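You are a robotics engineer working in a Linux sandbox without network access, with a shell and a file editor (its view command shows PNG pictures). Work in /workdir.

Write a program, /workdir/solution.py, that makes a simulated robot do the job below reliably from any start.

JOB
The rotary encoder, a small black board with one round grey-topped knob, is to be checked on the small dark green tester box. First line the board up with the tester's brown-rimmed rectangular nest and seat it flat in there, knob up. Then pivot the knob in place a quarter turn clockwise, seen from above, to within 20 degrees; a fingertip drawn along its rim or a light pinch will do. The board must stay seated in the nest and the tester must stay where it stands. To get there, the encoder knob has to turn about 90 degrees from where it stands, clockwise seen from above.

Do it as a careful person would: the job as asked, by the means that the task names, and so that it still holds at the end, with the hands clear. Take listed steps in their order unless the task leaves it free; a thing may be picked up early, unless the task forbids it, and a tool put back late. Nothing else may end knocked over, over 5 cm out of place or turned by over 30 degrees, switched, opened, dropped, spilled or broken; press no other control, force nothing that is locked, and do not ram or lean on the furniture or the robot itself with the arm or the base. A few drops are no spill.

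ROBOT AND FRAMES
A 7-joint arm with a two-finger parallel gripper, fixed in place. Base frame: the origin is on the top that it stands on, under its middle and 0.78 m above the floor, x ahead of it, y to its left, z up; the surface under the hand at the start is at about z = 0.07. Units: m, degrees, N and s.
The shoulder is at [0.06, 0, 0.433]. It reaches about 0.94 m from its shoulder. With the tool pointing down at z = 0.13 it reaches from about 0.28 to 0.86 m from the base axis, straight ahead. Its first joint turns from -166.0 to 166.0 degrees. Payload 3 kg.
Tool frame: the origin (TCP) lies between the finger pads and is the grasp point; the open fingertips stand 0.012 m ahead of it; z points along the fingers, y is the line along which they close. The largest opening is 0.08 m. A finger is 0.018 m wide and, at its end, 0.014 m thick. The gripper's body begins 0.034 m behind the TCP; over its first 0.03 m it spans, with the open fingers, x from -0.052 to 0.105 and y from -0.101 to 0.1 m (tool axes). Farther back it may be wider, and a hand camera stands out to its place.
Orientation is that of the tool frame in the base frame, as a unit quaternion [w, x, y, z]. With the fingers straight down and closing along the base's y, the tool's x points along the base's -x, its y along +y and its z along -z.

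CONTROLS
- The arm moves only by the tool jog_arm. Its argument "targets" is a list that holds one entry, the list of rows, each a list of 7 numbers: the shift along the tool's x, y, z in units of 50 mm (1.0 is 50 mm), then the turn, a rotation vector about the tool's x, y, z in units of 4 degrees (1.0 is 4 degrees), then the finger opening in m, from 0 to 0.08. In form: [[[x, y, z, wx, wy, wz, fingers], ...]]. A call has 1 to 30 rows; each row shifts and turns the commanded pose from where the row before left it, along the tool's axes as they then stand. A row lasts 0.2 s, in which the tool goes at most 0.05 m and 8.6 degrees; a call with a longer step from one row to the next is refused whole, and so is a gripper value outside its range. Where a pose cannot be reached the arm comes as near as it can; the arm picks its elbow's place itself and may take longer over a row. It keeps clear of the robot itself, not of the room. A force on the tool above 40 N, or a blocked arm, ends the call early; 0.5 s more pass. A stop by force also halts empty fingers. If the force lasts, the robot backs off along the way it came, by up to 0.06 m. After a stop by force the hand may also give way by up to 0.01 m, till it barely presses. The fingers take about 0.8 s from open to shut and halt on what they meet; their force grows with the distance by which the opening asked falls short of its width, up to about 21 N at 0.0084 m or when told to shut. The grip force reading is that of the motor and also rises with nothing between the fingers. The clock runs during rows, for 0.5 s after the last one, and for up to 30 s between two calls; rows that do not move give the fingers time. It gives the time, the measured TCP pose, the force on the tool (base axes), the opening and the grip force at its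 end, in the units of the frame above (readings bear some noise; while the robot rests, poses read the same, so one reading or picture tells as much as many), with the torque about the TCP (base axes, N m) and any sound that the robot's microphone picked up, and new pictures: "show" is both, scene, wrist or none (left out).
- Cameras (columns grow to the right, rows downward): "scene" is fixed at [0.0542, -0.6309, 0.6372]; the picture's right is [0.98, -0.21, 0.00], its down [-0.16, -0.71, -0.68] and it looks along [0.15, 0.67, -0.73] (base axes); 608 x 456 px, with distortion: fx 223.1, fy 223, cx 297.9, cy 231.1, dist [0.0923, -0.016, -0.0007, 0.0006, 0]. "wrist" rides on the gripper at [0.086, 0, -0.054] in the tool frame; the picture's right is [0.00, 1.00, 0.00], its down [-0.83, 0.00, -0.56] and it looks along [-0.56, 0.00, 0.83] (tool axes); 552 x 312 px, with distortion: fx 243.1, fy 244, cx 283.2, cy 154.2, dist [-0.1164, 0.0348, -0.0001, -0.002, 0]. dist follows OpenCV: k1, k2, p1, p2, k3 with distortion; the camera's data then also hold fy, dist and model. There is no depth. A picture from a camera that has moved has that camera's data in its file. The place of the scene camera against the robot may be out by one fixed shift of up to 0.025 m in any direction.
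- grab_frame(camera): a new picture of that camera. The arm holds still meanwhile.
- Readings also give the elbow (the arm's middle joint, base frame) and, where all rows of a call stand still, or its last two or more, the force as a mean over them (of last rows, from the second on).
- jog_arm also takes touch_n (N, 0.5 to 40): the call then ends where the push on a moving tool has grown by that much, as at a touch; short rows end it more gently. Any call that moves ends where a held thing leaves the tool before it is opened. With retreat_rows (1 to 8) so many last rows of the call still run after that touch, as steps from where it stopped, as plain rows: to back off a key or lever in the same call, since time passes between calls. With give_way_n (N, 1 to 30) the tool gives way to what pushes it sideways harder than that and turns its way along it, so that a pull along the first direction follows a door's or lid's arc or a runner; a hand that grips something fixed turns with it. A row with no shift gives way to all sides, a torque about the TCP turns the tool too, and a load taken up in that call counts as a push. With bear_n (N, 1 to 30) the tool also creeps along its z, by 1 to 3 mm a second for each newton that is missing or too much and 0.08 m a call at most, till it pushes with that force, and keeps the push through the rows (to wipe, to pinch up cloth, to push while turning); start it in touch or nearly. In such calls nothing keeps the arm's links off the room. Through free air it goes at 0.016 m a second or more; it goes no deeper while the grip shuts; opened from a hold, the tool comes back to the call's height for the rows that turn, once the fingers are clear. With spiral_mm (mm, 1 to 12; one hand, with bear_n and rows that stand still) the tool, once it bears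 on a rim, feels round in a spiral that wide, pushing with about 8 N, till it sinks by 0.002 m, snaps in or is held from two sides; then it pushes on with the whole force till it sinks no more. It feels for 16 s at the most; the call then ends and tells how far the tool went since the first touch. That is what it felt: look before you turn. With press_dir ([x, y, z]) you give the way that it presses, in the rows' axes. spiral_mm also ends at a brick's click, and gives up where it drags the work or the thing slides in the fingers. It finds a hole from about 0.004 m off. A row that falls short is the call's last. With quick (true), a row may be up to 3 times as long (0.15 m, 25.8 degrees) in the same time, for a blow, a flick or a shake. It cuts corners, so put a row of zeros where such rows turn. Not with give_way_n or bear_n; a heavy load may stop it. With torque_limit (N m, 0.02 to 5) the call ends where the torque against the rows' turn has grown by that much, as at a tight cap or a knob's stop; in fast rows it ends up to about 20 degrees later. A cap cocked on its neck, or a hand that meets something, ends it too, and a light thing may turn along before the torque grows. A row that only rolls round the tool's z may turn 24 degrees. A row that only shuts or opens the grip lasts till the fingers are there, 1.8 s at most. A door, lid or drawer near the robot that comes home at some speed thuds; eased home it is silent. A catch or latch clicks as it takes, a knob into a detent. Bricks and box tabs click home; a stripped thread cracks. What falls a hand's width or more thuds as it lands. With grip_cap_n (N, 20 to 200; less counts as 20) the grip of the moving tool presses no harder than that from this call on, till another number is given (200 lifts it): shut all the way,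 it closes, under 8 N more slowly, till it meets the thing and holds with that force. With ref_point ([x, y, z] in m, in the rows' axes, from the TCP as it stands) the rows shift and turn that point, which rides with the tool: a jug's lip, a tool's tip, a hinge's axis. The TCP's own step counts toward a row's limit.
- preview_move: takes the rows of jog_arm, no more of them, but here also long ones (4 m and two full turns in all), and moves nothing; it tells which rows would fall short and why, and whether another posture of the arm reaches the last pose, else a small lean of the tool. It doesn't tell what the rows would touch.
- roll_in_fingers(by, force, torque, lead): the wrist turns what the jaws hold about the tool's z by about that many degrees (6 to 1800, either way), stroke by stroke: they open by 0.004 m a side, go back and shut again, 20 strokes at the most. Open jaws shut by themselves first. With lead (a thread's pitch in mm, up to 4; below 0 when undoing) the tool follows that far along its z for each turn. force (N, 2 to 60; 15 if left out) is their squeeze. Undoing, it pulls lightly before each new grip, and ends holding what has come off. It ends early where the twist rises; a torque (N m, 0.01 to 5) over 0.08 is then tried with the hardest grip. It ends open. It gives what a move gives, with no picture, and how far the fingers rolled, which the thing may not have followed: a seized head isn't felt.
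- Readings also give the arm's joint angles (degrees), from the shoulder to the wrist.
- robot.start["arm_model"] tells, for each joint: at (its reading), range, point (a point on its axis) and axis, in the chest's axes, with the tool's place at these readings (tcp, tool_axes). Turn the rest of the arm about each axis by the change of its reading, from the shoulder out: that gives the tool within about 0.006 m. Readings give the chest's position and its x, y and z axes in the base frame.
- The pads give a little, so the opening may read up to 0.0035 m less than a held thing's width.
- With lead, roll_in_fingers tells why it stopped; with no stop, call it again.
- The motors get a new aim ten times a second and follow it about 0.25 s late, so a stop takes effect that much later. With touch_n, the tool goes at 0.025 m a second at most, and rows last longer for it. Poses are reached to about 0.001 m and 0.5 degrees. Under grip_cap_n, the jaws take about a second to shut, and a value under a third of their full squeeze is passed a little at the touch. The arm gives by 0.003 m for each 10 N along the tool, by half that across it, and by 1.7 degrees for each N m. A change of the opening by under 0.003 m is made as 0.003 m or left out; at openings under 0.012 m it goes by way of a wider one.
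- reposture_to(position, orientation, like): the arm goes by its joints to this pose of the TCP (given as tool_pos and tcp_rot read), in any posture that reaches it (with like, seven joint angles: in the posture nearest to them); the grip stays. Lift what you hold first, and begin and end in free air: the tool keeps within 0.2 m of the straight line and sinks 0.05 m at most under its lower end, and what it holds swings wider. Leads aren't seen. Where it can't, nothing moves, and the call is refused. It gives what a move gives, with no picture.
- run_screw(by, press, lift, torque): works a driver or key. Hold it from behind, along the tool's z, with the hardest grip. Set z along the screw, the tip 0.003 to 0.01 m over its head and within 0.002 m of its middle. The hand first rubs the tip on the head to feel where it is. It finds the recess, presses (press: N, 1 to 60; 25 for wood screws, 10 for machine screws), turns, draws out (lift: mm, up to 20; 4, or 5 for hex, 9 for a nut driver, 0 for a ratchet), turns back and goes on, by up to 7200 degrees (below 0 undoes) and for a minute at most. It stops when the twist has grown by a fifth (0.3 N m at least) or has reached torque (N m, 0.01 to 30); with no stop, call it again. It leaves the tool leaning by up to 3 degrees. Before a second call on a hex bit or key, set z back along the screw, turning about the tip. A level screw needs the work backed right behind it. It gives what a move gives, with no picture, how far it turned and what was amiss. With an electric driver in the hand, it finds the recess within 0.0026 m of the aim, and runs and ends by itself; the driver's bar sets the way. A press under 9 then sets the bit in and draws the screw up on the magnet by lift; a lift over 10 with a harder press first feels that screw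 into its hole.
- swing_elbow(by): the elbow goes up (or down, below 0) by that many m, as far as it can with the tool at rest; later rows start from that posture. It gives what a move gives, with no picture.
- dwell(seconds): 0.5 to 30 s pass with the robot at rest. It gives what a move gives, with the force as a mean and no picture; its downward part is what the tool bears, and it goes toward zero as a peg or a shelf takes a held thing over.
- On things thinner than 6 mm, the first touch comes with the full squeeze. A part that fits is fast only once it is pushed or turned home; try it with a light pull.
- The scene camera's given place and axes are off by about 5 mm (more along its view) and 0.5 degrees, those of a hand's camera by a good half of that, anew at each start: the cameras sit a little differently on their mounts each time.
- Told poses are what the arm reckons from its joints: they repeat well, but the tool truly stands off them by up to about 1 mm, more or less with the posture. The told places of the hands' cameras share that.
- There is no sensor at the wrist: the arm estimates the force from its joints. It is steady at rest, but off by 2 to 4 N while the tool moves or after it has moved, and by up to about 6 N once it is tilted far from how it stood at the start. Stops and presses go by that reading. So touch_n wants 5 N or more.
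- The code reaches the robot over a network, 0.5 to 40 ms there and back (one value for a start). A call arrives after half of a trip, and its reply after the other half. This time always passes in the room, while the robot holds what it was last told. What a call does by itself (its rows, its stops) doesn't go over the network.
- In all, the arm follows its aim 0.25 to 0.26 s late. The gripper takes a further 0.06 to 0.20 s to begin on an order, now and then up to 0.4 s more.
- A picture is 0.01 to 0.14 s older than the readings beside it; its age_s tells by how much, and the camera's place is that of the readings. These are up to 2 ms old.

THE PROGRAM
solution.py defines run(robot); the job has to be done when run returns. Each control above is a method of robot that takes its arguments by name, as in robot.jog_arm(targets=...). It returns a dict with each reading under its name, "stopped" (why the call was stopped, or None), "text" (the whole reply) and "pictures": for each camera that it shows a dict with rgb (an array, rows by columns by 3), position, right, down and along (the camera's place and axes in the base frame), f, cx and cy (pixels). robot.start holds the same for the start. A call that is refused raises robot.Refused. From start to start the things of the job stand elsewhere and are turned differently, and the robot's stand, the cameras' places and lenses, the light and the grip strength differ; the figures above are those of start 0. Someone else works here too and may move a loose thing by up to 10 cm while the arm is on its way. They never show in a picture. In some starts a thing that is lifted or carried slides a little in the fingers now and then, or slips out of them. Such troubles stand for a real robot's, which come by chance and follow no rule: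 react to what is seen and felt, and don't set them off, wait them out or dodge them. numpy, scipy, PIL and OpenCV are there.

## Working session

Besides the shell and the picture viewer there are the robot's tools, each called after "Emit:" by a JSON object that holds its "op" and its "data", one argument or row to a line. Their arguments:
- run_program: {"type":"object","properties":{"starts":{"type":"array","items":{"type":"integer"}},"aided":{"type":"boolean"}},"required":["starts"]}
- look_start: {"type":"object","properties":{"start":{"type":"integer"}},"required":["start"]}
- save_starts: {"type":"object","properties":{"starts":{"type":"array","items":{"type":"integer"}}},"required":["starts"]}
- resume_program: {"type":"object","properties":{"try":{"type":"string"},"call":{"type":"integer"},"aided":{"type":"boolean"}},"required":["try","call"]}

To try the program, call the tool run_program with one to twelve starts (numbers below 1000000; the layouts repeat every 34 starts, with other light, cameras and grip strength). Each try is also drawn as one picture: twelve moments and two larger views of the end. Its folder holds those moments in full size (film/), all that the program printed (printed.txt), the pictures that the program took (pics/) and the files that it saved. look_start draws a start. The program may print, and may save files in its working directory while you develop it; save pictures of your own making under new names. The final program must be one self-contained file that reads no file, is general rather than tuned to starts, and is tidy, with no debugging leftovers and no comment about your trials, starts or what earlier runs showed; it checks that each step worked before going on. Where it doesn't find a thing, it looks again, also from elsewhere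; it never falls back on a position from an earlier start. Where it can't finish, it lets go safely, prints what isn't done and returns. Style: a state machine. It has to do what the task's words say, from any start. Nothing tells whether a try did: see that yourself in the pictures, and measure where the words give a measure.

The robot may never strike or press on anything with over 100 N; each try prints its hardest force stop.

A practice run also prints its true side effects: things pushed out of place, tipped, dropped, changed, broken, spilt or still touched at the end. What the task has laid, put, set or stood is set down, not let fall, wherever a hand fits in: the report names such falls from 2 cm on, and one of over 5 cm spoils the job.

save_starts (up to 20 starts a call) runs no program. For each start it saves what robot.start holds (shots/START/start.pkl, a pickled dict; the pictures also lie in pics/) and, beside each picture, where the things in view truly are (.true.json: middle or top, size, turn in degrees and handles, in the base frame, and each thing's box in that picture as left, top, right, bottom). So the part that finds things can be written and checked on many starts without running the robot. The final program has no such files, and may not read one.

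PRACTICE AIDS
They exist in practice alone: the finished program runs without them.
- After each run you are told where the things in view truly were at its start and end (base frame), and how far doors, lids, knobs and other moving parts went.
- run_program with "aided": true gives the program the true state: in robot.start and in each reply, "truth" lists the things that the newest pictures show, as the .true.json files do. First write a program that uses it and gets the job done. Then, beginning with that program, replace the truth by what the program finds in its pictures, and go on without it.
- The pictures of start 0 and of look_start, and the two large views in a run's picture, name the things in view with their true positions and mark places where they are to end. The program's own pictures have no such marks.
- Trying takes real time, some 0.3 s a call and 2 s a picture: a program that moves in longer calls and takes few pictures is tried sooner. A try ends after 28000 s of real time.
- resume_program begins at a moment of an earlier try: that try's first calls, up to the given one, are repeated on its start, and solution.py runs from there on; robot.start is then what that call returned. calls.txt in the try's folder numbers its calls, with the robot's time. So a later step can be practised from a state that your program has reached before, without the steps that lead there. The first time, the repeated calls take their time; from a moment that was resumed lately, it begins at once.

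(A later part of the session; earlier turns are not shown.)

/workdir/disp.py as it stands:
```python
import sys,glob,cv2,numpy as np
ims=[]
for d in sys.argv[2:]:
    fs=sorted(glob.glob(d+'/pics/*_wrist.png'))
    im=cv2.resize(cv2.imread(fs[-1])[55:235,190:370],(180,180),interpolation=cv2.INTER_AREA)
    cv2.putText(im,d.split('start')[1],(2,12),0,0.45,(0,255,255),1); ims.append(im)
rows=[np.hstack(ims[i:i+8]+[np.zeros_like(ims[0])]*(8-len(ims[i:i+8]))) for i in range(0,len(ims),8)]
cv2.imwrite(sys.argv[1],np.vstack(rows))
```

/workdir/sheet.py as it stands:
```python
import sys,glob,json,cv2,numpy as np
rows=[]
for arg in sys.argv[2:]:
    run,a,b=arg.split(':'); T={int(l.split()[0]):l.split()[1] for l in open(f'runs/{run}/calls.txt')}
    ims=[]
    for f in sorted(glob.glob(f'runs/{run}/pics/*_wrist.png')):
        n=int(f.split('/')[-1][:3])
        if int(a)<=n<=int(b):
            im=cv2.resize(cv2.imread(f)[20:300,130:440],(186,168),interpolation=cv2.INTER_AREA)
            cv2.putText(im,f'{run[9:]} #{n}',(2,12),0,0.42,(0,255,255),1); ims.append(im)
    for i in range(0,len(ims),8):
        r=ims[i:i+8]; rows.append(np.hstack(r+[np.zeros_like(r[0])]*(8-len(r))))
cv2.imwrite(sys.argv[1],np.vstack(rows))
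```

Emit:
{"op": "run_program", "data": {
  "starts": [205,208,211,214,217,220,223,226,229,232,235,237]
}}

```text
start 205: the program ran to its end; ended at 94 s after 61 calls; force stops 0; side effects: none; picture: runs/033_start205/film.png
truly, at the start (base frame, m): rotary encoder middle [0.232, -0.49, 0.077], turned -11.0 degrees; encoder nest top [0.345, -0.529, 0.09], turned -45.0 degrees; encoder knob middle [0.231, -0.493, 0.093], turned to 0.0 degrees (shut 0.0, open 360.0); tare button middle [0.242, -0.271, 0.089], slid to -0.0 (shut 0.0, open 0.002); encoder tester middle [0.361, -0.544, 0.083], turned -45.0 degrees; encoder tester switch middle [0.373, -0.572, 0.094], turned to 12.0 degrees (shut -12.0, open 12.0); parts scale middle [0.251, -0.223, 0.08], turned -45.0 degrees; hot plate switch middle [0.456, -0.326, 0.097], turned to -12.0 degrees (shut -12.0, open 12.0); reflow hot plate middle [0.54, -0.302, 0.104], turned -45.0 degrees; probe lead middle [0.543, -0.554, 0.077]
truly, at the end (base frame, m): rotary encoder middle [0.345, -0.528, 0.097], turned -45.0 degrees; encoder nest top [0.345, -0.529, 0.09], turned -45.0 degrees; encoder knob middle [0.343, -0.53, 0.113], turned to 92.0 degrees (shut 0.0, open 360.0); encoder tester switch middle [0.373, -0.572, 0.094], turned to 12.0 degrees (shut -12.0, open 12.0); encoder tester middle [0.361, -0.544, 0.083], turned -45.0 degrees; probe lead middle [0.543, -0.554, 0.077]; probe lead middle [0.612, -0.527, 0.08]; meter dial middle [0.629, -0.431, 0.11], turned to -60.0 degrees (shut -60.0, open 60.0); reflow hot plate middle [0.54, -0.302, 0.104], turned -45.0 degrees; multimeter middle [0.634, -0.427, 0.093], turned -45.0 degrees; test probe middle [0.707, -0.615, 0.077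], turned -45.0 degrees; test probe middle [0.743, -0.58, 0.077], turned -45.0 degrees; power resistor middle [0.758, -0.529, 0.077], turned -45.0 degrees
truly, parts that move: encoder knob turns from 0 (shut) to 360 (open) degrees: 0 at the start, -0.7 to 92 on the way, 92 at the end; tare button slides from 0 (shut) to 2 (open) mm: -0 at the start, -0 to -0 on the way, -0 at the end; encoder tester switch turns from -12 (shut) to 12 (open) degrees: 12 at the start, 12 to 12 on the way, 12 at the end; hot plate switch turns from -12 (shut) to 12 (open) degrees: -12 at the start, -12 to -12 on the way, -12 at the end; grey fan switch turns from -12 (shut) to 12 (open) degrees: -12 at the start, -12 to -12 on the way, -12 at the end; meter dial turns from -60 (shut) to 60 (open) degrees: -60 at the start, -60 to -60 on the way, -60 at the end
The board is seated and the knob is turned by 92 degrees clockwise.

start 208: the program ran to its end; ended at 99 s after 66 calls; force stops 0; side effects: none; picture: runs/033_start208/film.png
truly, at the start (base frame, m): rotary encoder middle [0.288, -0.625, 0.077], turned -9.0 degrees; encoder nest top [0.425, -0.59, 0.09], turned -45.0 degrees; encoder knob middle [0.287, -0.628, 0.093], turned to 0.0 degrees (shut 0.0, open 360.0); tare button middle [0.322, -0.333, 0.089], slid to -0.0 (shut 0.0, open 0.002); parts scale middle [0.331, -0.284, 0.08], turned -45.0 degrees; hot plate switch middle [0.526, -0.326, 0.097], turned to -12.0 degrees (shut -12.0, open 12.0)
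truly, at the end (base frame, m): rotary encoder middle [0.426, -0.589, 0.097], turned -45.0 degrees; encoder nest top [0.425, -0.59, 0.09], turned -45.0 degrees; encoder knob middle [0.423, -0.592, 0.113], turned to 88.6 degrees (shut 0.0, open 360.0); encoder tester switch middle [0.453, -0.633, 0.094], turned to 12.0 degrees (shut -12.0, open 12.0); encoder tester middle [0.441, -0.606, 0.083], turned -45.0 degrees; probe lead middle [0.614, -0.554, 0.077]; probe lead middle [0.682, -0.527, 0.08]; hot plate switch middle [0.526, -0.326, 0.097], turned to -12.0 degrees (shut -12.0, open 12.0); meter dial middle [0.7, -0.431, 0.11], turned to -60.0 degrees (shut -60.0, open 60.0); multimeter middle [0.704, -0.427, 0.093], turned -45.0 degrees; parts scale middle [0.331, -0.284, 0.08], turned -45.0 degrees; test probe middle [0.778, -0.615, 0.077], turned -45.0 degrees; reflow hot plate middle [0.611, -0.302, 0.104], turned -45.0 degrees; test probe middle [0.813, -0.579, 0.077], turned -45.0 degrees; power resistor middle [0.829, -0.529, 0.077], turned -45.0 degrees
truly, parts that move: encoder knob turns from 0 (shut) to 360 (open) degrees: 0 at the start, -0.2 to 88.6 on the way, 88.6 at the end; tare button slides from 0 (shut) to 2 (open) mm: -0 at the start, -0 to -0 on the way, -0 at the end; hot plate switch turns from -12 (shut) to 12 (open) degrees: -12 at the start, -12 to -12 on the way, -12 at the end; encoder tester switch turns from -12 (shut) to 12 (open) degrees: 12 at the start, 12 to 12 on the way, 12 at the end; meter dial turns from -60 (shut) to 60 (open) degrees: -60 at the start, -60 to -60 on the way, -60 at the end
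The board is seated and the knob is turned by 91 degrees clockwise.

start 211: the program ran to its end; ended at 78 s after 49 calls; force stops 0; side effects: none; picture: runs/033_start211/film.png
truly, at the start (base frame, m): rotary encoder middle [0.196, -0.623, 0.077], turned -106.0 degrees; encoder nest top [0.336, -0.52, 0.09], turned -45.0 degrees; encoder knob middle [0.193, -0.622, 0.093], turned to 0.0 degrees (shut 0.0, open 360.0); tare button middle [0.233, -0.262, 0.089], slid to -0.0 (shut 0.0, open 0.002); encoder tester middle [0.352, -0.535, 0.083], turned -45.0 degrees
truly, at the end (base frame, m): rotary encoder middle [0.336, -0.519, 0.097], turned -45.0 degrees; encoder nest top [0.336, -0.52, 0.09], turned -45.0 degrees; encoder knob middle [0.334, -0.522, 0.113], turned to 90.7 degrees (shut 0.0, open 360.0); encoder tester switch middle [0.364, -0.562, 0.094], turned to 12.0 degrees (shut -12.0, open 12.0); encoder tester middle [0.351, -0.535, 0.083], turned -45.0 degrees; probe lead middle [0.543, -0.554, 0.077]; hot plate switch middle [0.456, -0.326, 0.097], turned to -12.0 degrees (shut -12.0, open 12.0); probe lead middle [0.612, -0.527, 0.08]; meter dial middle [0.629, -0.431, 0.11], turned to -60.0 degrees (shut -60.0, open 60.0); reflow hot plate middle [0.54, -0.302, 0.104], turned -45.0 degrees; multimeter middle [0.634, -0.427, 0.093], turned -45.0 degrees; test probe middle [0.707, -0.615, 0.077], turned -45.0 degrees; test probe middle [0.743, -0.58, 0.077], turned -45.0 degrees
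truly, parts that move: encoder knob turns from 0 (shut) to 360 (open) degrees: 0 at the start, 0 to 90.7 on the way, 90.7 at the end; tare button slides from 0 (shut) to 2 (open) mm: -0 at the start, -0 to -0 on the way, -0 at the end; encoder tester switch turns from -12 (shut) to 12 (open) degrees: 12 at the start, 12 to 12 on the way, 12 at the end; hot plate switch turns from -12 (shut) to 12 (open) degrees: -12 at the start, -12 to -12 on the way, -12 at the end; meter dial turns from -60 (shut) to 60 (open) degrees: -60 at the start, -60 to -60 on the way, -60 at the end; grey fan switch turns from -12 (shut) to 12 (open) degrees: -12 at the start, -12 to -12 on the way, -12 at the end
The board is seated and the knob is turned by 89 degrees clockwise.

start 214: the program ran to its end; ended at 88 s after 50 calls; force stops 0; side effects: none; picture: runs/033_start214/film.png
truly, at the start (base frame, m): rotary encoder middle [0.111, -0.627, 0.077], turned -36.0 degrees; encoder nest top [0.357, -0.659, 0.09], turned -45.0 degrees; encoder knob middle [0.109, -0.629, 0.093], turned to 0.0 degrees (shut 0.0, open 360.0); tare button middle [0.253, -0.402, 0.089], slid to -0.0 (shut 0.0, open 0.002); parts scale middle [0.262, -0.353, 0.08], turned -45.0 degrees; encoder tester middle [0.372, -0.674, 0.083], turned -45.0 degrees; hot plate switch middle [0.456, -0.397, 0.097], turned to -12.0 degrees (shut -12.0, open 12.0); encoder tester switch middle [0.385, -0.702, 0.094], turned to 12.0 degrees (shut -12.0, open 12.0)
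truly, at the end (base frame, m): rotary encoder middle [0.356, -0.659, 0.097], turned -46.0 degrees; encoder nest top [0.357, -0.659, 0.09], turned -45.0 degrees; encoder knob middle [0.354, -0.661, 0.113], turned to 91.1 degrees (shut 0.0, open 360.0); encoder tester switch middle [0.385, -0.702, 0.094], turned to 12.0 degrees (shut -12.0, open 12.0); encoder tester middle [0.372, -0.674, 0.083], turned -45.0 degrees; probe lead middle [0.543, -0.625, 0.077]; probe lead middle [0.612, -0.597, 0.08]; meter dial middle [0.63, -0.502, 0.11], turned to -60.0 degrees (shut -60.0, open 60.0); multimeter middle [0.634, -0.498, 0.093], turned -45.0 degrees; test probe middle [0.707, -0.686, 0.077], turned -45.0 degrees; reflow hot plate middle [0.54, -0.372, 0.104], turned -45.0 degrees; test probe middle [0.743, -0.65, 0.077], turned -45.0 degrees; power resistor middle [0.758, -0.599, 0.077], turned -45.0 degrees
truly, parts that move: encoder knob turns from 0 (shut) to 360 (open) degrees: 0 at the start, -0.6 to 91.1 on the way, 91.1 at the end; tare button slides from 0 (shut) to 2 (open) mm: -0 at the start, -0 to -0 on the way, -0 at the end; hot plate switch turns from -12 (shut) to 12 (open) degrees: -12 at the start, -12 to -12 on the way, -12 at the end; encoder tester switch turns from -12 (shut) to 12 (open) degrees: 12 at the start, 12 to 12 on the way, 12 at the end; meter dial turns from -60 (shut) to 60 (open) degrees: -60 at the start, -60 to -60 on the way, -60 at the end
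The board is seated and the knob is turned by 91 degrees clockwise.

start 217: the program ran to its end; ended at 72 s after 49 calls; force stops 0; side effects: none; picture: runs/033_start217/film.png
truly, at the start (base frame, m): rotary encoder middle [0.285, -0.573, 0.077], turned -67.0 degrees; encoder nest top [0.352, -0.593, 0.09], turned -45.0 degrees; encoder knob middle [0.282, -0.574, 0.093], turned to 0.0 degrees (shut 0.0, open 360.0); tare button middle [0.248, -0.336, 0.089], slid to -0.0 (shut 0.0, open 0.002); parts scale middle [0.258, -0.287, 0.08], turned -45.0 degrees; hot plate switch middle [0.456, -0.326, 0.097], turned to -12.0 degrees (shut -12.0, open 12.0); reflow hot plate middle [0.54, -0.302, 0.104], turned -45.0 degrees; display module middle [0.616, -0.115, 0.293], turned -42.0 degrees; controller board middle [0.527, -0.017, 0.297], turned -52.0 degrees; small prototyping board middle [0.619, -0.11, 0.423], turned -37.0 degrees; grey fan rotor middle [0.571, -0.114, 0.17], turned to -0.0 degrees (shut 0.0, open 360.0); controller board middle [0.49, 0.013, 0.297], turned -49.0 degrees; pasted circuit board middle [0.467, -0.113, 0.072], turned -45.0 degrees; positioning drawer middle [0.614, -0.079, 0.37], slid to 0.0 (shut 0.0, open 0.115); pasted circuit board middle [0.407, -0.074, 0.072], turned -45.0 degrees; relay module middle [0.669, -0.167, 0.365], turned -48.0 degrees
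truly, at the end (base frame, m): rotary encoder middle [0.351, -0.592, 0.097], turned -44.0 degrees; encoder nest top [0.351, -0.593, 0.09], turned -45.0 degrees; encoder knob middle [0.349, -0.594, 0.113], turned to 91.1 degrees (shut 0.0, open 360.0); encoder tester switch middle [0.379, -0.636, 0.094], turned to 12.0 degrees (shut -12.0, open 12.0); encoder tester middle [0.367, -0.608, 0.083], turned -45.0 degrees; probe lead middle [0.543, -0.554, 0.077]; probe lead middle [0.612, -0.527, 0.08]; hot plate switch middle [0.456, -0.326, 0.097], turned to -12.0 degrees (shut -12.0, open 12.0); meter dial middle [0.629, -0.431, 0.11], turned to -60.0 degrees (shut -60.0, open 60.0); multimeter middle [0.634, -0.427, 0.093], turned -45.0 degrees; parts scale middle [0.258, -0.287, 0.08], turned -45.0 degrees; test probe middle [0.707, -0.615, 0.077], turned -45.0 degrees; reflow hot plate middle [0.54, -0.302, 0.104], turned -45.0 degrees; test probe middle [0.743, -0.58, 0.077], turned -45.0 degrees; power resistor middle [0.758, -0.529, 0.077], turned -45.0 degrees
truly, parts that move: encoder knob turns from 0 (shut) to 360 (open) degrees: 0 at the start, 0 to 91.1 on the way, 91.1 at the end; tare button slides from 0 (shut) to 2 (open) mm: -0 at the start, -0 to -0 on the way, -0 at the end; hot plate switch turns from -12 (shut) to 12 (open) degrees: -12 at the start, -12 to -12 on the way, -12 at the end; grey fan rotor turns from 0 (shut) to 360 (open) degrees: -0 at the start, -0 to -0 on the way, -0 at the end; positioning drawer slides from 0 (shut) to 115 (open) mm: 0 at the start, 0 to 0 on the way, 0 at the end; displays drawer slides from 0 (shut) to 115 (open) mm: 0 at the start, 0 to 0 on the way, 0 at the end; blank boards drawer slides from 0 (shut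) to 115 (open) mm: -0 at the start, -0 to -0 on the way, -0 at the end; encoder tester switch turns from -12 (shut) to 12 (open) degrees: 12 at the start, 12 to 12 on the way, 12 at the end
The board is seated and the knob is turned by 91 degrees clockwise.

start 220: the program ran to its end; ended at 87 s after 63 calls; force stops 0; side effects: none; picture: runs/033_start220/film.png
truly, at the start (base frame, m): rotary encoder middle [0.305, -0.527, 0.077], turned -92.0 degrees; encoder nest top [0.395, -0.549, 0.09], turned -45.0 degrees; encoder knob middle [0.302, -0.527, 0.093], turned to 0.0 degrees (shut 0.0, open 360.0); tare button middle [0.292, -0.292, 0.089], slid to -0.0 (shut 0.0, open 0.002); hot plate switch middle [0.491, -0.291, 0.097], turned to -12.0 degrees (shut -12.0, open 12.0); parts scale middle [0.301, -0.243, 0.08], turned -45.0 degrees; capacitor middle [0.558, -0.006, 0.437], turned -45.0 degrees; charger board middle [0.557, 0.008, 0.358], turned -50.0 degrees; capacitor middle [0.507, 0.045, 0.437], turned -44.0 degrees; display module middle [0.613, -0.042, 0.293], turned -46.0 degrees; reflow hot plate middle [0.575, -0.266, 0.104], turned -45.0 degrees; positioning drawer middle [0.65, -0.043, 0.37], slid to 0.0 (shut 0.0, open 0.115); charger board middle [0.522, 0.044, 0.358], turned -49.0 degrees; capacitor middle [0.554, 0.04, 0.437], turned -54.0 degrees; motion sensor board middle [0.702, -0.135, 0.297], turned -39.0 degrees; controller board middle [0.563, 0.018, 0.297], turned -52.0 degrees
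truly, at the end (base frame, m): rotary encoder middle [0.396, -0.549, 0.097], turned -44.0 degrees; encoder nest top [0.395, -0.549, 0.09], turned -45.0 degrees; encoder knob middle [0.394, -0.551, 0.113], turned to 90.3 degrees (shut 0.0, open 360.0); encoder tester switch middle [0.423, -0.592, 0.094], turned to 12.0 degrees (shut -12.0, open 12.0); encoder tester middle [0.411, -0.565, 0.083], turned -45.0 degrees; probe lead middle [0.578, -0.519, 0.077]; probe lead middle [0.647, -0.492, 0.08]; hot plate switch middle [0.491, -0.291, 0.097], turned to -12.0 degrees (shut -12.0, open 12.0); tare button middle [0.292, -0.292, 0.089], slid to -0.0 (shut 0.0, open 0.002); meter dial middle [0.665, -0.396, 0.11], turned to -60.0 degrees (shut -60.0, open 60.0); multimeter middle [0.669, -0.392, 0.093], turned -45.0 degrees; test probe middle [0.742, -0.58, 0.077], turned -45.0 degrees; reflow hot plate middle [0.575, -0.266, 0.104], turned -45.0 degrees; parts scale middle [0.301, -0.243, 0.08], turned -45.0 degrees; test probe middle [0.778, -0.544, 0.077], turned -45.0 degrees; power resistor middle [0.793, -0.494, 0.077], turned -45.0 degrees
truly, parts that move: encoder knob turns from 0 (shut) to 360 (open) degrees: 0 at the start, 0 to 90.3 on the way, 90.3 at the end; tare button slides from 0 (shut) to 2 (open) mm: -0 at the start, -0 to -0 on the way, -0 at the end; hot plate switch turns from -12 (shut) to 12 (open) degrees: -12 at the start, -12 to -12 on the way, -12 at the end; positioning drawer slides from 0 (shut) to 115 (open) mm: 0 at the start, 0 to 0 on the way, 0 at the end; capacitors drawer slides from 0 (shut) to 115 (open) mm: 0 at the start, 0 to 0 on the way, 0 at the end; displays drawer slides from 0 (shut) to 115 (open) mm: 0 at the start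, 0 to 0 on the way, 0 at the end; chargers drawer slides from 0 (shut) to 115 (open) mm: 0 at the start, 0 to 0 on the way, 0 at the end; encoder tester switch turns from -12 (shut) to 12 (open) degrees: 12 at the start, 12 to 12 on the way, 12 at the end
The board is seated and the knob is turned by 92 degrees clockwise.

start 223: the program ran to its end; ended at 82 s after 58 calls; force stops 0; side effects: none; picture: runs/033_start223/film.png
truly, at the start (base frame, m): rotary encoder middle [0.189, -0.478, 0.077], turned -94.0 degrees; encoder nest top [0.342, -0.603, 0.09], turned -45.0 degrees; encoder knob middle [0.185, -0.478, 0.093], turned to 0.0 degrees (shut 0.0, open 360.0); tare button middle [0.238, -0.346, 0.089], slid to -0.0 (shut 0.0, open 0.002); parts scale middle [0.248, -0.297, 0.08], turned -45.0 degrees; charger board middle [0.486, 0.009, 0.358], turned -49.0 degrees; small prototyping board middle [0.619, -0.11, 0.423], turned -37.0 degrees; hot plate switch middle [0.456, -0.326, 0.097], turned to -12.0 degrees (shut -12.0, open 12.0); display module middle [0.578, -0.077, 0.293], turned -46.0 degrees; controller board middle [0.49, 0.013, 0.297], turned -49.0 degrees; chargers drawer middle [0.524, 0.011, 0.37], slid to 0.0 (shut 0.0, open 0.115); blank boards drawer middle [0.614, -0.079, 0.435], slid to -0.0 (shut 0.0, open 0.115); positioning drawer middle [0.614, -0.079, 0.37], slid to 0.0 (shut 0.0, open 0.115); display module middle [0.616, -0.115, 0.293], turned -42.0 degrees; charger board middle [0.513, 0.036, 0.358], turned -49.0 degrees; controllers drawer middle [0.524, 0.011, 0.304], slid to 0.0 (shut 0.0, open 0.115)
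truly, at the end (base frame, m): rotary encoder middle [0.343, -0.602, 0.097], turned -45.0 degrees; encoder nest top [0.342, -0.603, 0.09], turned -45.0 degrees; encoder knob middle [0.341, -0.605, 0.113], turned to 87.0 degrees (shut 0.0, open 360.0); encoder tester switch middle [0.37, -0.646, 0.094], turned to 12.0 degrees (shut -12.0, open 12.0); encoder tester middle [0.357, -0.619, 0.083], turned -45.0 degrees; probe lead middle [0.543, -0.554, 0.077]; probe lead middle [0.612, -0.527, 0.08]; tare button middle [0.238, -0.346, 0.089], slid to -0.0 (shut 0.0, open 0.002); hot plate switch middle [0.456, -0.326, 0.097], turned to -12.0 degrees (shut -12.0, open 12.0); meter dial middle [0.629, -0.431, 0.11], turned to -60.0 degrees (shut -60.0, open 60.0); parts scale middle [0.248, -0.297, 0.08], turned -45.0 degrees; multimeter middle [0.634, -0.427, 0.093], turned -45.0 degrees; test probe middle [0.707, -0.615, 0.077], turned -45.0 degrees; reflow hot plate middle [0.54, -0.302, 0.104], turned -45.0 degrees; test probe middle [0.743, -0.58, 0.077], turned -45.0 degrees
truly, parts that move: encoder knob turns from 0 (shut) to 360 (open) degrees: 0 at the start, 0 to 87 on the way, 87 at the end; tare button slides from 0 (shut) to 2 (open) mm: -0 at the start, -0 to -0 on the way, -0 at the end; hot plate switch turns from -12 (shut) to 12 (open) degrees: -12 at the start, -12 to -12 on the way, -12 at the end; chargers drawer slides from 0 (shut) to 115 (open) mm: 0 at the start, 0 to 0 on the way, 0 at the end; blank boards drawer slides from 0 (shut) to 115 (open) mm: -0 at the start, -0 to -0 on the way, -0 at the end; positioning drawer slides from 0 (shut) to 115 (open) mm: 0 at the start, 0 to 0 on the way, 0 at the end; controllers drawer slides from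 0 (shut) to 115 (open) mm: 0 at the start, 0 to 0 on the way, 0 at the end; displays drawer slides from 0 (shut) to 115 (open) mm: 0 at the start, 0 to 0 on the way, 0 at the end
The board is seated and the knob is turned by 89 degrees clockwise.

start 226: the program ran to its end; ended at 103 s after 67 calls; force stops 0; side effects: none; picture: runs/033_start226/film.png
truly, at the start (base frame, m): rotary encoder middle [0.22, -0.49, 0.077], turned 60.0 degrees; encoder nest top [0.362, -0.475, 0.09], turned -45.0 degrees; encoder knob middle [0.222, -0.492, 0.093], turned to 0.0 degrees (shut 0.0, open 360.0); tare button middle [0.259, -0.218, 0.089], slid to -0.0 (shut 0.0, open 0.002); parts scale middle [0.268, -0.169, 0.08], turned -45.0 degrees; hot plate switch middle [0.491, -0.291, 0.097], turned to -12.0 degrees (shut -12.0, open 12.0); encoder tester middle [0.378, -0.491, 0.083], turned -45.0 degrees; encoder tester switch middle [0.39, -0.518, 0.094], turned to 12.0 degrees (shut -12.0, open 12.0); reflow hot plate middle [0.575, -0.266, 0.104], turned -45.0 degrees; pasted circuit board middle [0.442, -0.039, 0.072], turned -45.0 degrees; controller board middle [0.526, 0.048, 0.297], turned -49.0 degrees; pasted circuit board middle [0.502, -0.078, 0.072], turned -45.0 degrees; small prototyping board middle [0.655, -0.075, 0.423], turned -37.0 degrees; grey fan rotor middle [0.607, -0.079, 0.17], turned to -0.0 degrees (shut 0.0, open 360.0); chargers drawer middle [0.56, 0.047, 0.37], slid to 0.0 (shut 0.0, open 0.115)
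truly, at the end (base frame, m): rotary encoder middle [0.362, -0.475, 0.097], turned -45.0 degrees; encoder nest top [0.362, -0.475, 0.09], turned -45.0 degrees; encoder knob middle [0.36, -0.477, 0.113], turned to 91.5 degrees (shut 0.0, open 360.0); encoder tester switch middle [0.39, -0.518, 0.094], turned to 12.0 degrees (shut -12.0, open 12.0); encoder tester middle [0.378, -0.491, 0.083], turned -45.0 degrees; probe lead middle [0.579, -0.519, 0.077]; hot plate switch middle [0.491, -0.291, 0.097], turned to -12.0 degrees (shut -12.0, open 12.0); probe lead middle [0.647, -0.491, 0.08]; reflow hot plate middle [0.575, -0.266, 0.104], turned -45.0 degrees; meter dial middle [0.665, -0.396, 0.11], turned to -60.0 degrees (shut -60.0, open 60.0); multimeter middle [0.669, -0.391, 0.093], turned -45.0 degrees; parts scale middle [0.268, -0.169, 0.08], turned -45.0 degrees; test probe middle [0.743, -0.58, 0.077], turned -45.0 degrees; test probe middle [0.778, -0.544, 0.077], turned -45.0 degrees
truly, parts that move: encoder knob turns from 0 (shut) to 360 (open) degrees: 0 at the start, 0 to 91.5 on the way, 91.5 at the end; tare button slides from 0 (shut) to 2 (open) mm: -0 at the start, -0 to -0 on the way, -0 at the end; hot plate switch turns from -12 (shut) to 12 (open) degrees: -12 at the start, -12 to -12 on the way, -12 at the end; encoder tester switch turns from -12 (shut) to 12 (open) degrees: 12 at the start, 12 to 12 on the way, 12 at the end; grey fan rotor turns from 0 (shut) to 360 (open) degrees: -0 at the start, -0 to -0 on the way, -0 at the end; chargers drawer slides from 0 (shut) to 115 (open) mm: 0 at the start, 0 to 0 on the way, 0 at the end; meter dial turns from -60 (shut) to 60 (open) degrees: -60 at the start, -60 to -60 on the way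, -60 at the end; grey fan switch turns from -12 (shut) to 12 (open) degrees: -12 at the start, -12 to -12 on the way, -12 at the end
The board is seated and the knob is turned by 92 degrees clockwise.

start 229: the program ran to its end; ended at 79 s after 58 calls; force stops 0; side effects: none; picture: runs/033_start229/film.png
truly, at the start (base frame, m): rotary encoder middle [0.244, -0.489, 0.077], turned -28.0 degrees; encoder nest top [0.337, -0.537, 0.09], turned -45.0 degrees; encoder knob middle [0.243, -0.491, 0.093], turned to 0.0 degrees (shut 0.0, open 360.0)
truly, at the end (base frame, m): rotary encoder middle [0.338, -0.537, 0.097], turned -46.0 degrees; encoder nest top [0.337, -0.537, 0.09], turned -45.0 degrees; encoder knob middle [0.335, -0.539, 0.113], turned to 88.4 degrees (shut 0.0, open 360.0); encoder tester switch middle [0.365, -0.58, 0.094], turned to 12.0 degrees (shut -12.0, open 12.0); encoder tester middle [0.352, -0.553, 0.083], turned -45.0 degrees; probe lead middle [0.543, -0.483, 0.077]; probe lead middle [0.612, -0.456, 0.08]; parts scale middle [0.243, -0.231, 0.08], turned -45.0 degrees; multimeter middle [0.634, -0.356, 0.093], turned -45.0 degrees; test probe middle [0.707, -0.544, 0.077], turned -45.0 degrees; test probe middle [0.743, -0.509, 0.077], turned -45.0 degrees
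truly, parts that move: encoder knob turns from 0 (shut) to 360 (open) degrees: 0 at the start, 0 to 88.4 on the way, 88.4 at the end; encoder tester switch turns from -12 (shut) to 12 (open) degrees: 12 at the start, 12 to 12 on the way, 12 at the end; tare button slides from 0 (shut) to 2 (open) mm: -0 at the start, -0 to -0 on the way, -0 at the end; hot plate switch turns from -12 (shut) to 12 (open) degrees: -12 at the start, -12 to -12 on the way, -12 at the end; meter dial turns from -60 (shut) to 60 (open) degrees: -60 at the start, -60 to -60 on the way, -60 at the end
The board is seated and the knob is turned by 88 degrees clockwise.

start 232: the program ran to its end; ended at 79 s after 49 calls; force stops 0; side effects: none; picture: runs/033_start232/film.png
truly, at the start (base frame, m): rotary encoder middle [0.313, -0.639, 0.077], turned -154.0 degrees; encoder nest top [0.349, -0.532, 0.09], turned -45.0 degrees; encoder knob middle [0.311, -0.636, 0.093], turned to 0.0 degrees (shut 0.0, open 360.0); tare button middle [0.245, -0.275, 0.089], slid to -0.0 (shut 0.0, open 0.002); parts scale middle [0.255, -0.226, 0.08], turned -45.0 degrees; encoder tester middle [0.364, -0.548, 0.083], turned -45.0 degrees; encoder tester switch middle [0.377, -0.575, 0.094], turned to 12.0 degrees (shut -12.0, open 12.0)
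truly, at the end (base frame, m): rotary encoder middle [0.349, -0.531, 0.097], turned -46.0 degrees; encoder nest top [0.349, -0.532, 0.09], turned -45.0 degrees; encoder knob middle [0.347, -0.534, 0.113], turned to 86.5 degrees (shut 0.0, open 360.0); encoder tester switch middle [0.377, -0.575, 0.094], turned to 12.0 degrees (shut -12.0, open 12.0); encoder tester middle [0.364, -0.548, 0.083], turned -45.0 degrees; probe lead middle [0.543, -0.554, 0.077]; probe lead middle [0.612, -0.527, 0.08]; meter dial middle [0.629, -0.431, 0.11], turned to -60.0 degrees (shut -60.0, open 60.0); tare button middle [0.245, -0.275, 0.089], slid to -0.0 (shut 0.0, open 0.002); reflow hot plate middle [0.54, -0.302, 0.104], turned -45.0 degrees; multimeter middle [0.634, -0.427, 0.093], turned -45.0 degrees; parts scale middle [0.255, -0.226, 0.08], turned -45.0 degrees; test probe middle [0.707, -0.615, 0.077], turned -45.0 degrees; test probe middle [0.743, -0.58, 0.077], turned -45.0 degrees; power resistor middle [0.758, -0.529, 0.077], turned -45.0 degrees
truly, parts that move: encoder knob turns from 0 (shut) to 360 (open) degrees: 0 at the start, 0 to 86.5 on the way, 86.5 at the end; tare button slides from 0 (shut) to 2 (open) mm: -0 at the start, -0 to -0 on the way, -0 at the end; encoder tester switch turns from -12 (shut) to 12 (open) degrees: 12 at the start, 12 to 12 on the way, 12 at the end; hot plate switch turns from -12 (shut) to 12 (open) degrees: -12 at the start, -12 to -12 on the way, -12 at the end; meter dial turns from -60 (shut) to 60 (open) degrees: -60 at the start, -60 to -60 on the way, -60 at the end; grey fan switch turns from -12 (shut) to 12 (open) degrees: -12 at the start, -12 to -12 on the way, -12 at the end
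The board is seated and the knob is turned by 88 degrees clockwise.

start 235: the program ran to its end; ended at 98 s after 71 calls; force stops 0; side effects: none; picture: runs/033_start235/film.png
truly, at the start (base frame, m): rotary encoder middle [0.208, -0.536, 0.077], turned 1.0 degrees; encoder nest top [0.418, -0.602, 0.09], turned -45.0 degrees; encoder knob middle [0.208, -0.539, 0.093], turned to 0.0 degrees (shut 0.0, open 360.0); tare button middle [0.315, -0.344, 0.089], slid to -0.0 (shut 0.0, open 0.002); parts scale middle [0.324, -0.295, 0.08], turned -45.0 degrees; hot plate switch middle [0.456, -0.326, 0.097], turned to -12.0 degrees (shut -12.0, open 12.0); reflow hot plate middle [0.54, -0.302, 0.104], turned -45.0 degrees; capacitor middle [0.523, -0.042, 0.437], turned -45.0 degrees; encoder tester middle [0.434, -0.617, 0.083], turned -45.0 degrees; positioning module middle [0.611, -0.117, 0.36], turned -44.0 degrees; encoder tester switch middle [0.446, -0.644, 0.094], turned to 12.0 degrees (shut -12.0, open 12.0); capacitor middle [0.472, 0.009, 0.437], turned -44.0 degrees; small prototyping board middle [0.583, -0.073, 0.423], turned -41.0 degrees
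truly, at the end (base frame, m): rotary encoder middle [0.418, -0.601, 0.097], turned -45.0 degrees; encoder nest top [0.418, -0.602, 0.09], turned -45.0 degrees; encoder knob middle [0.416, -0.603, 0.113], turned to 89.8 degrees (shut 0.0, open 360.0); encoder tester switch middle [0.446, -0.644, 0.094], turned to 12.0 degrees (shut -12.0, open 12.0); encoder tester middle [0.434, -0.617, 0.083], turned -45.0 degrees; probe lead middle [0.543, -0.554, 0.077]; probe lead middle [0.612, -0.527, 0.08]; meter dial middle [0.629, -0.431, 0.11], turned to -60.0 degrees (shut -60.0, open 60.0); test probe middle [0.707, -0.615, 0.077], turned -45.0 degrees; multimeter middle [0.634, -0.427, 0.093], turned -45.0 degrees; test probe middle [0.743, -0.58, 0.077], turned -45.0 degrees; power resistor middle [0.758, -0.529, 0.077], turned -45.0 degrees; cartridge fuse middle [0.82, -0.594, 0.075], turned -45.0 degrees
truly, parts that move: encoder knob turns from 0 (shut) to 360 (open) degrees: 0 at the start, 0 to 89.8 on the way, 89.8 at the end; tare button slides from 0 (shut) to 2 (open) mm: -0 at the start, -0 to -0 on the way, -0 at the end; hot plate switch turns from -12 (shut) to 12 (open) degrees: -12 at the start, -12 to -12 on the way, -12 at the end; encoder tester switch turns from -12 (shut) to 12 (open) degrees: 12 at the start, 12 to 12 on the way, 12 at the end; meter dial turns from -60 (shut) to 60 (open) degrees: -60 at the start, -60 to -60 on the way, -60 at the end; run button slides from 0 (shut) to 2 (open) mm: -0 at the start, -0 to -0 on the way, -0 at the end
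The board is seated and the knob is turned by 88 degrees clockwise.

start 237: the program ran to its end; ended at 100 s after 71 calls; force stops 0; side effects: none; picture: runs/033_start237/film.png
truly, at the start (base frame, m): rotary encoder middle [0.07, -0.408, 0.077], turned -15.0 degrees; encoder nest top [0.339, -0.452, 0.09], turned -45.0 degrees; encoder knob middle [0.069, -0.411, 0.093], turned to 0.0 degrees (shut 0.0, open 360.0)
truly, at the end (base frame, m): rotary encoder middle [0.34, -0.453, 0.097], turned -44.0 degrees; encoder nest top [0.34, -0.452, 0.09], turned -45.0 degrees; encoder knob middle [0.338, -0.455, 0.113], turned to 87.4 degrees (shut 0.0, open 360.0); encoder tester switch middle [0.368, -0.495, 0.094], turned to 12.0 degrees (shut -12.0, open 12.0); encoder tester middle [0.355, -0.468, 0.083], turned -45.0 degrees; probe lead middle [0.543, -0.483, 0.077]; hot plate switch middle [0.456, -0.256, 0.097], turned to -12.0 degrees (shut -12.0, open 12.0); probe lead middle [0.612, -0.456, 0.08]; meter dial middle [0.629, -0.36, 0.11], turned to -60.0 degrees (shut -60.0, open 60.0); reflow hot plate middle [0.54, -0.231, 0.104], turned -45.0 degrees; multimeter middle [0.634, -0.356, 0.093], turned -45.0 degrees; test probe middle [0.707, -0.544, 0.077], turned -45.0 degrees; test probe middle [0.743, -0.509, 0.077], turned -45.0 degrees; power resistor middle [0.758, -0.458, 0.077], turned -45.0 degrees
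truly, parts that move: encoder knob turns from 0 (shut) to 360 (open) degrees: 0 at the start, -1.1 to 87.4 on the way, 87.4 at the end; encoder tester switch turns from -12 (shut) to 12 (open) degrees: 12 at the start, 12 to 12 on the way, 12 at the end; hot plate switch turns from -12 (shut) to 12 (open) degrees: -12 at the start, -12 to -12 on the way, -12 at the end; tare button slides from 0 (shut) to 2 (open) mm: -0 at the start, -0 to -0 on the way, -0 at the end; meter dial turns from -60 (shut) to 60 (open) degrees: -60 at the start, -60 to -60 on the way, -60 at the end; grey fan switch turns from -12 (shut) to 12 (open) degrees: -12 at the start, -12 to -12 on the way, -12 at the end
The board is seated and the knob is turned by 88 degrees clockwise.
```

```bash
cd /workdir && python disp.py d33.png runs/033_start* && for d in runs/033_start*; do echo ${d#runs/033_start} $(awk '{printf "%s", substr($4,1,1)}' $d/calls.txt); done; python sheet.py t.png 033_start237:22:71 033_start235:22:56
```

```text
205 gjgjgjgjgjgjgjgjgjgjgjgjgjgjgjjgjgjjgjgjjgjjgjgjjjgjjgjjjjjgj
208 gjgjgjgjgjgjgjgjgjgjgjgjgjgjjgjgjgjgjjjgjjgjjjjjjjjjjgjjgjjjjjjjgj
211 gjgjgjgjgjgjgjgjgjgjgjgjgjjgjjgjgjgjjjgjjgjjjjjgj
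214 gjgjgjgjgjgjgjgjgjgjgjgjgjgjgjjgjgjgjjjgjjgjjjjjgj
217 gjgjgjgjgjgjgjgjrgjgjgjgjgjgjjgjgjgjjjgjjgjjjjjgj
220 gjgjrgjgjgjgjgjgjgjgjgjgjjjjgjgjgjgjjjgjjgjgjgjgjjjgjjgjjjjjjgj
223 gjgjgjgjgjgjgjgjrgjgjgjgjgjgjjgjgjgjgjgjgjgjjjgjjgjjjjjjgj
226 gjgjgjgjgjgjgjgjgjgjgjgjgjjjjjjgjjgjgjjgjgjjjgjjgjjjjjjjgjjgjjjjjgj
229 gjgjjgjgjgjgjgjgjrgjgjgjgjgjjjjjjgjjgjgjgjjjgjjgjjjjjjjjgj
232 gjgjgjgjgjgjgjgjgjgjgjgjgjjgjjgjgjgjjjgjjgjjjjjgj
235 gjgjgjgjgjgjgjgjrgjgjgjgjgjgjjgjgjgjjgjgjjjgjjgjjjjjjjjjjjjjgjjgjjjjjgj
237 gjgjgjgjgjgjgjgjrgjgjgjgjgjgjjgjgjjgjjgjgjjjgjjgjjjjjgjgjjgjjjjjjjjjjgj
```

View /workdir/d33.png

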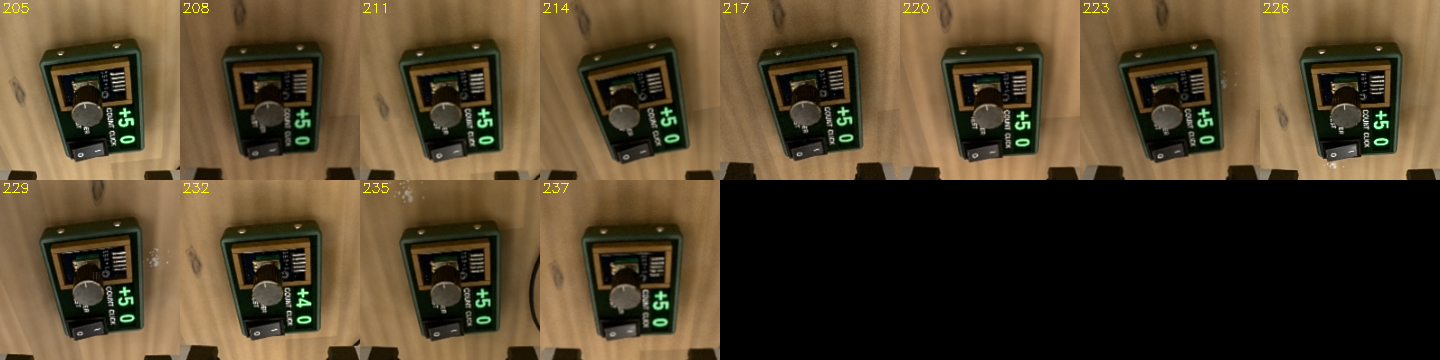

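View /workdir/t.png

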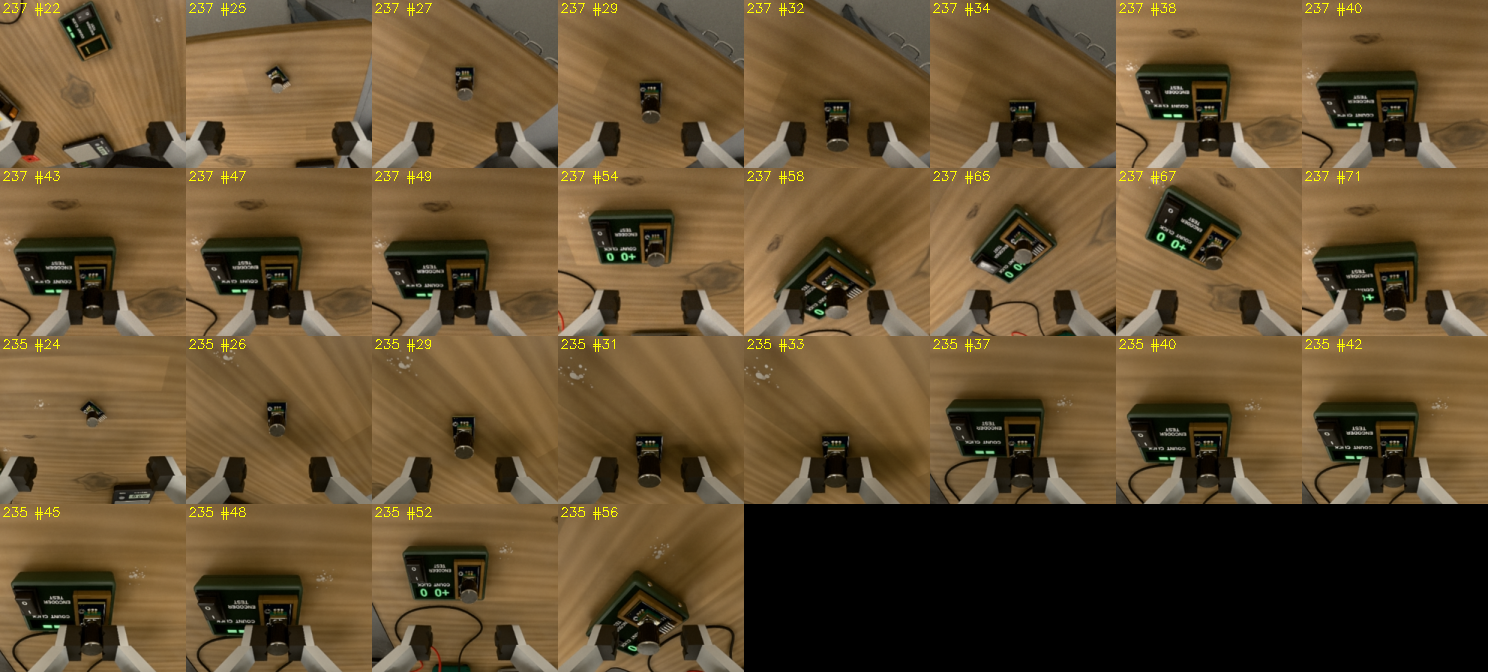

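```bash
cd /workdir && python sheet.py t.png 033_start220:20:52 033_start226:22:46 033_start229:22:47 && python sheet.py t2.png 033_start205:28:52 033_start223:26:48 033_start208:26:44 && cmp solution.py runs/033_start237/solution.py && echo same
```

```text
same
```

View /workdir/t.png

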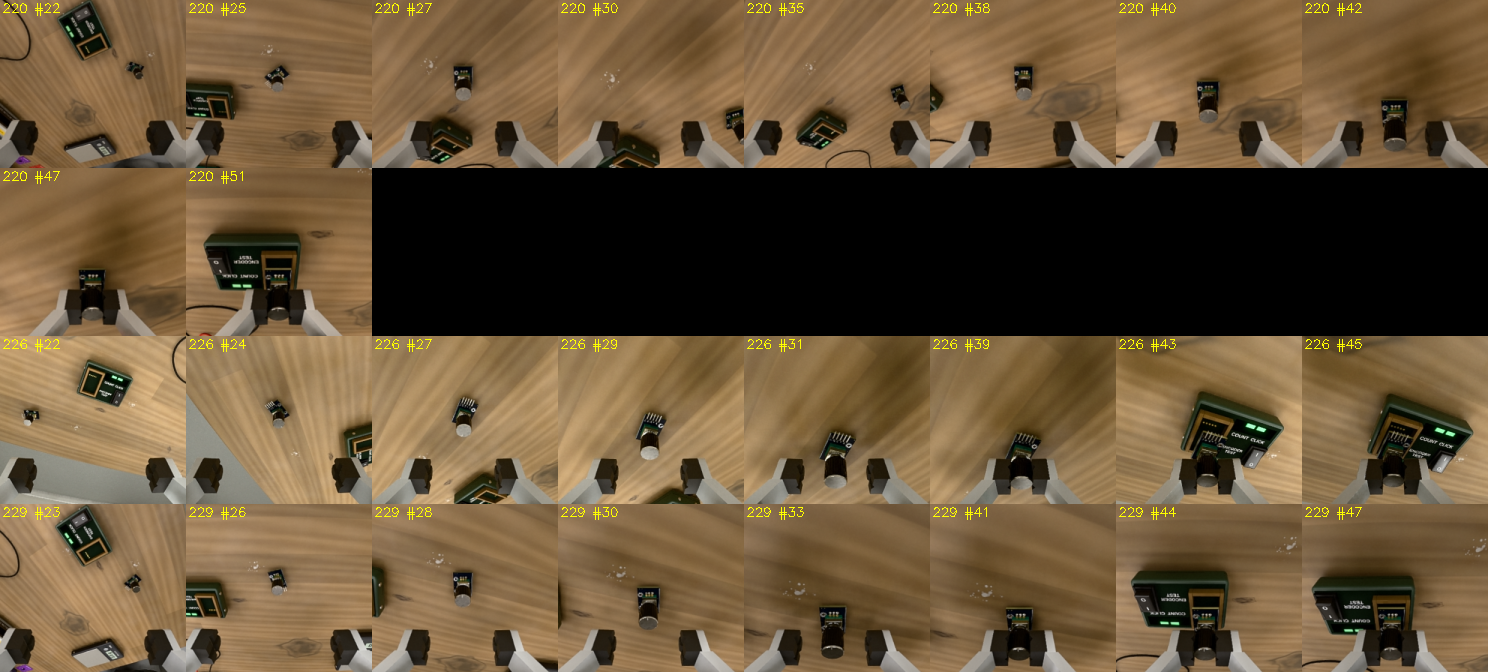

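View /workdir/t2.png

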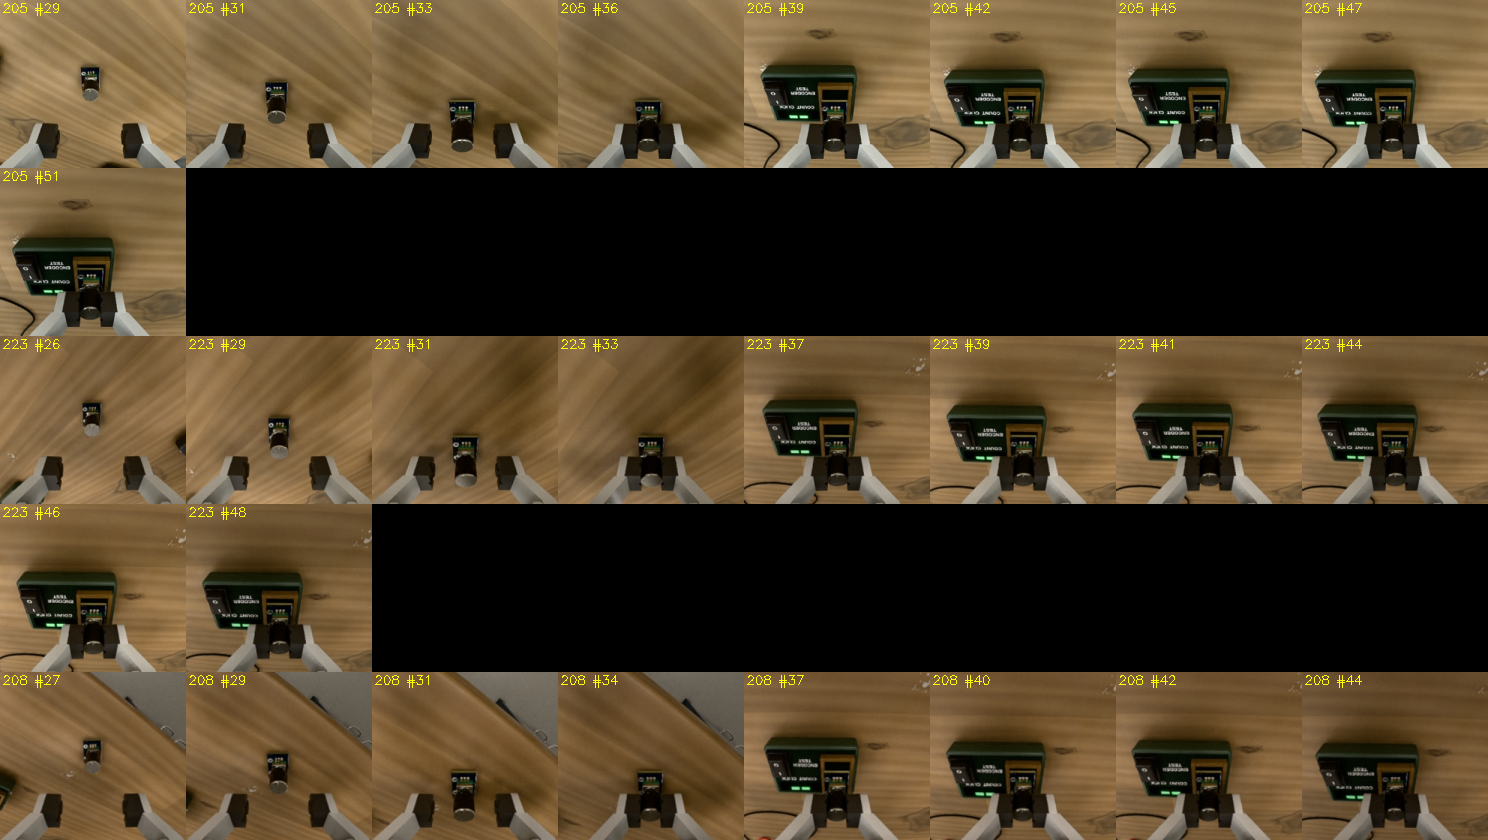

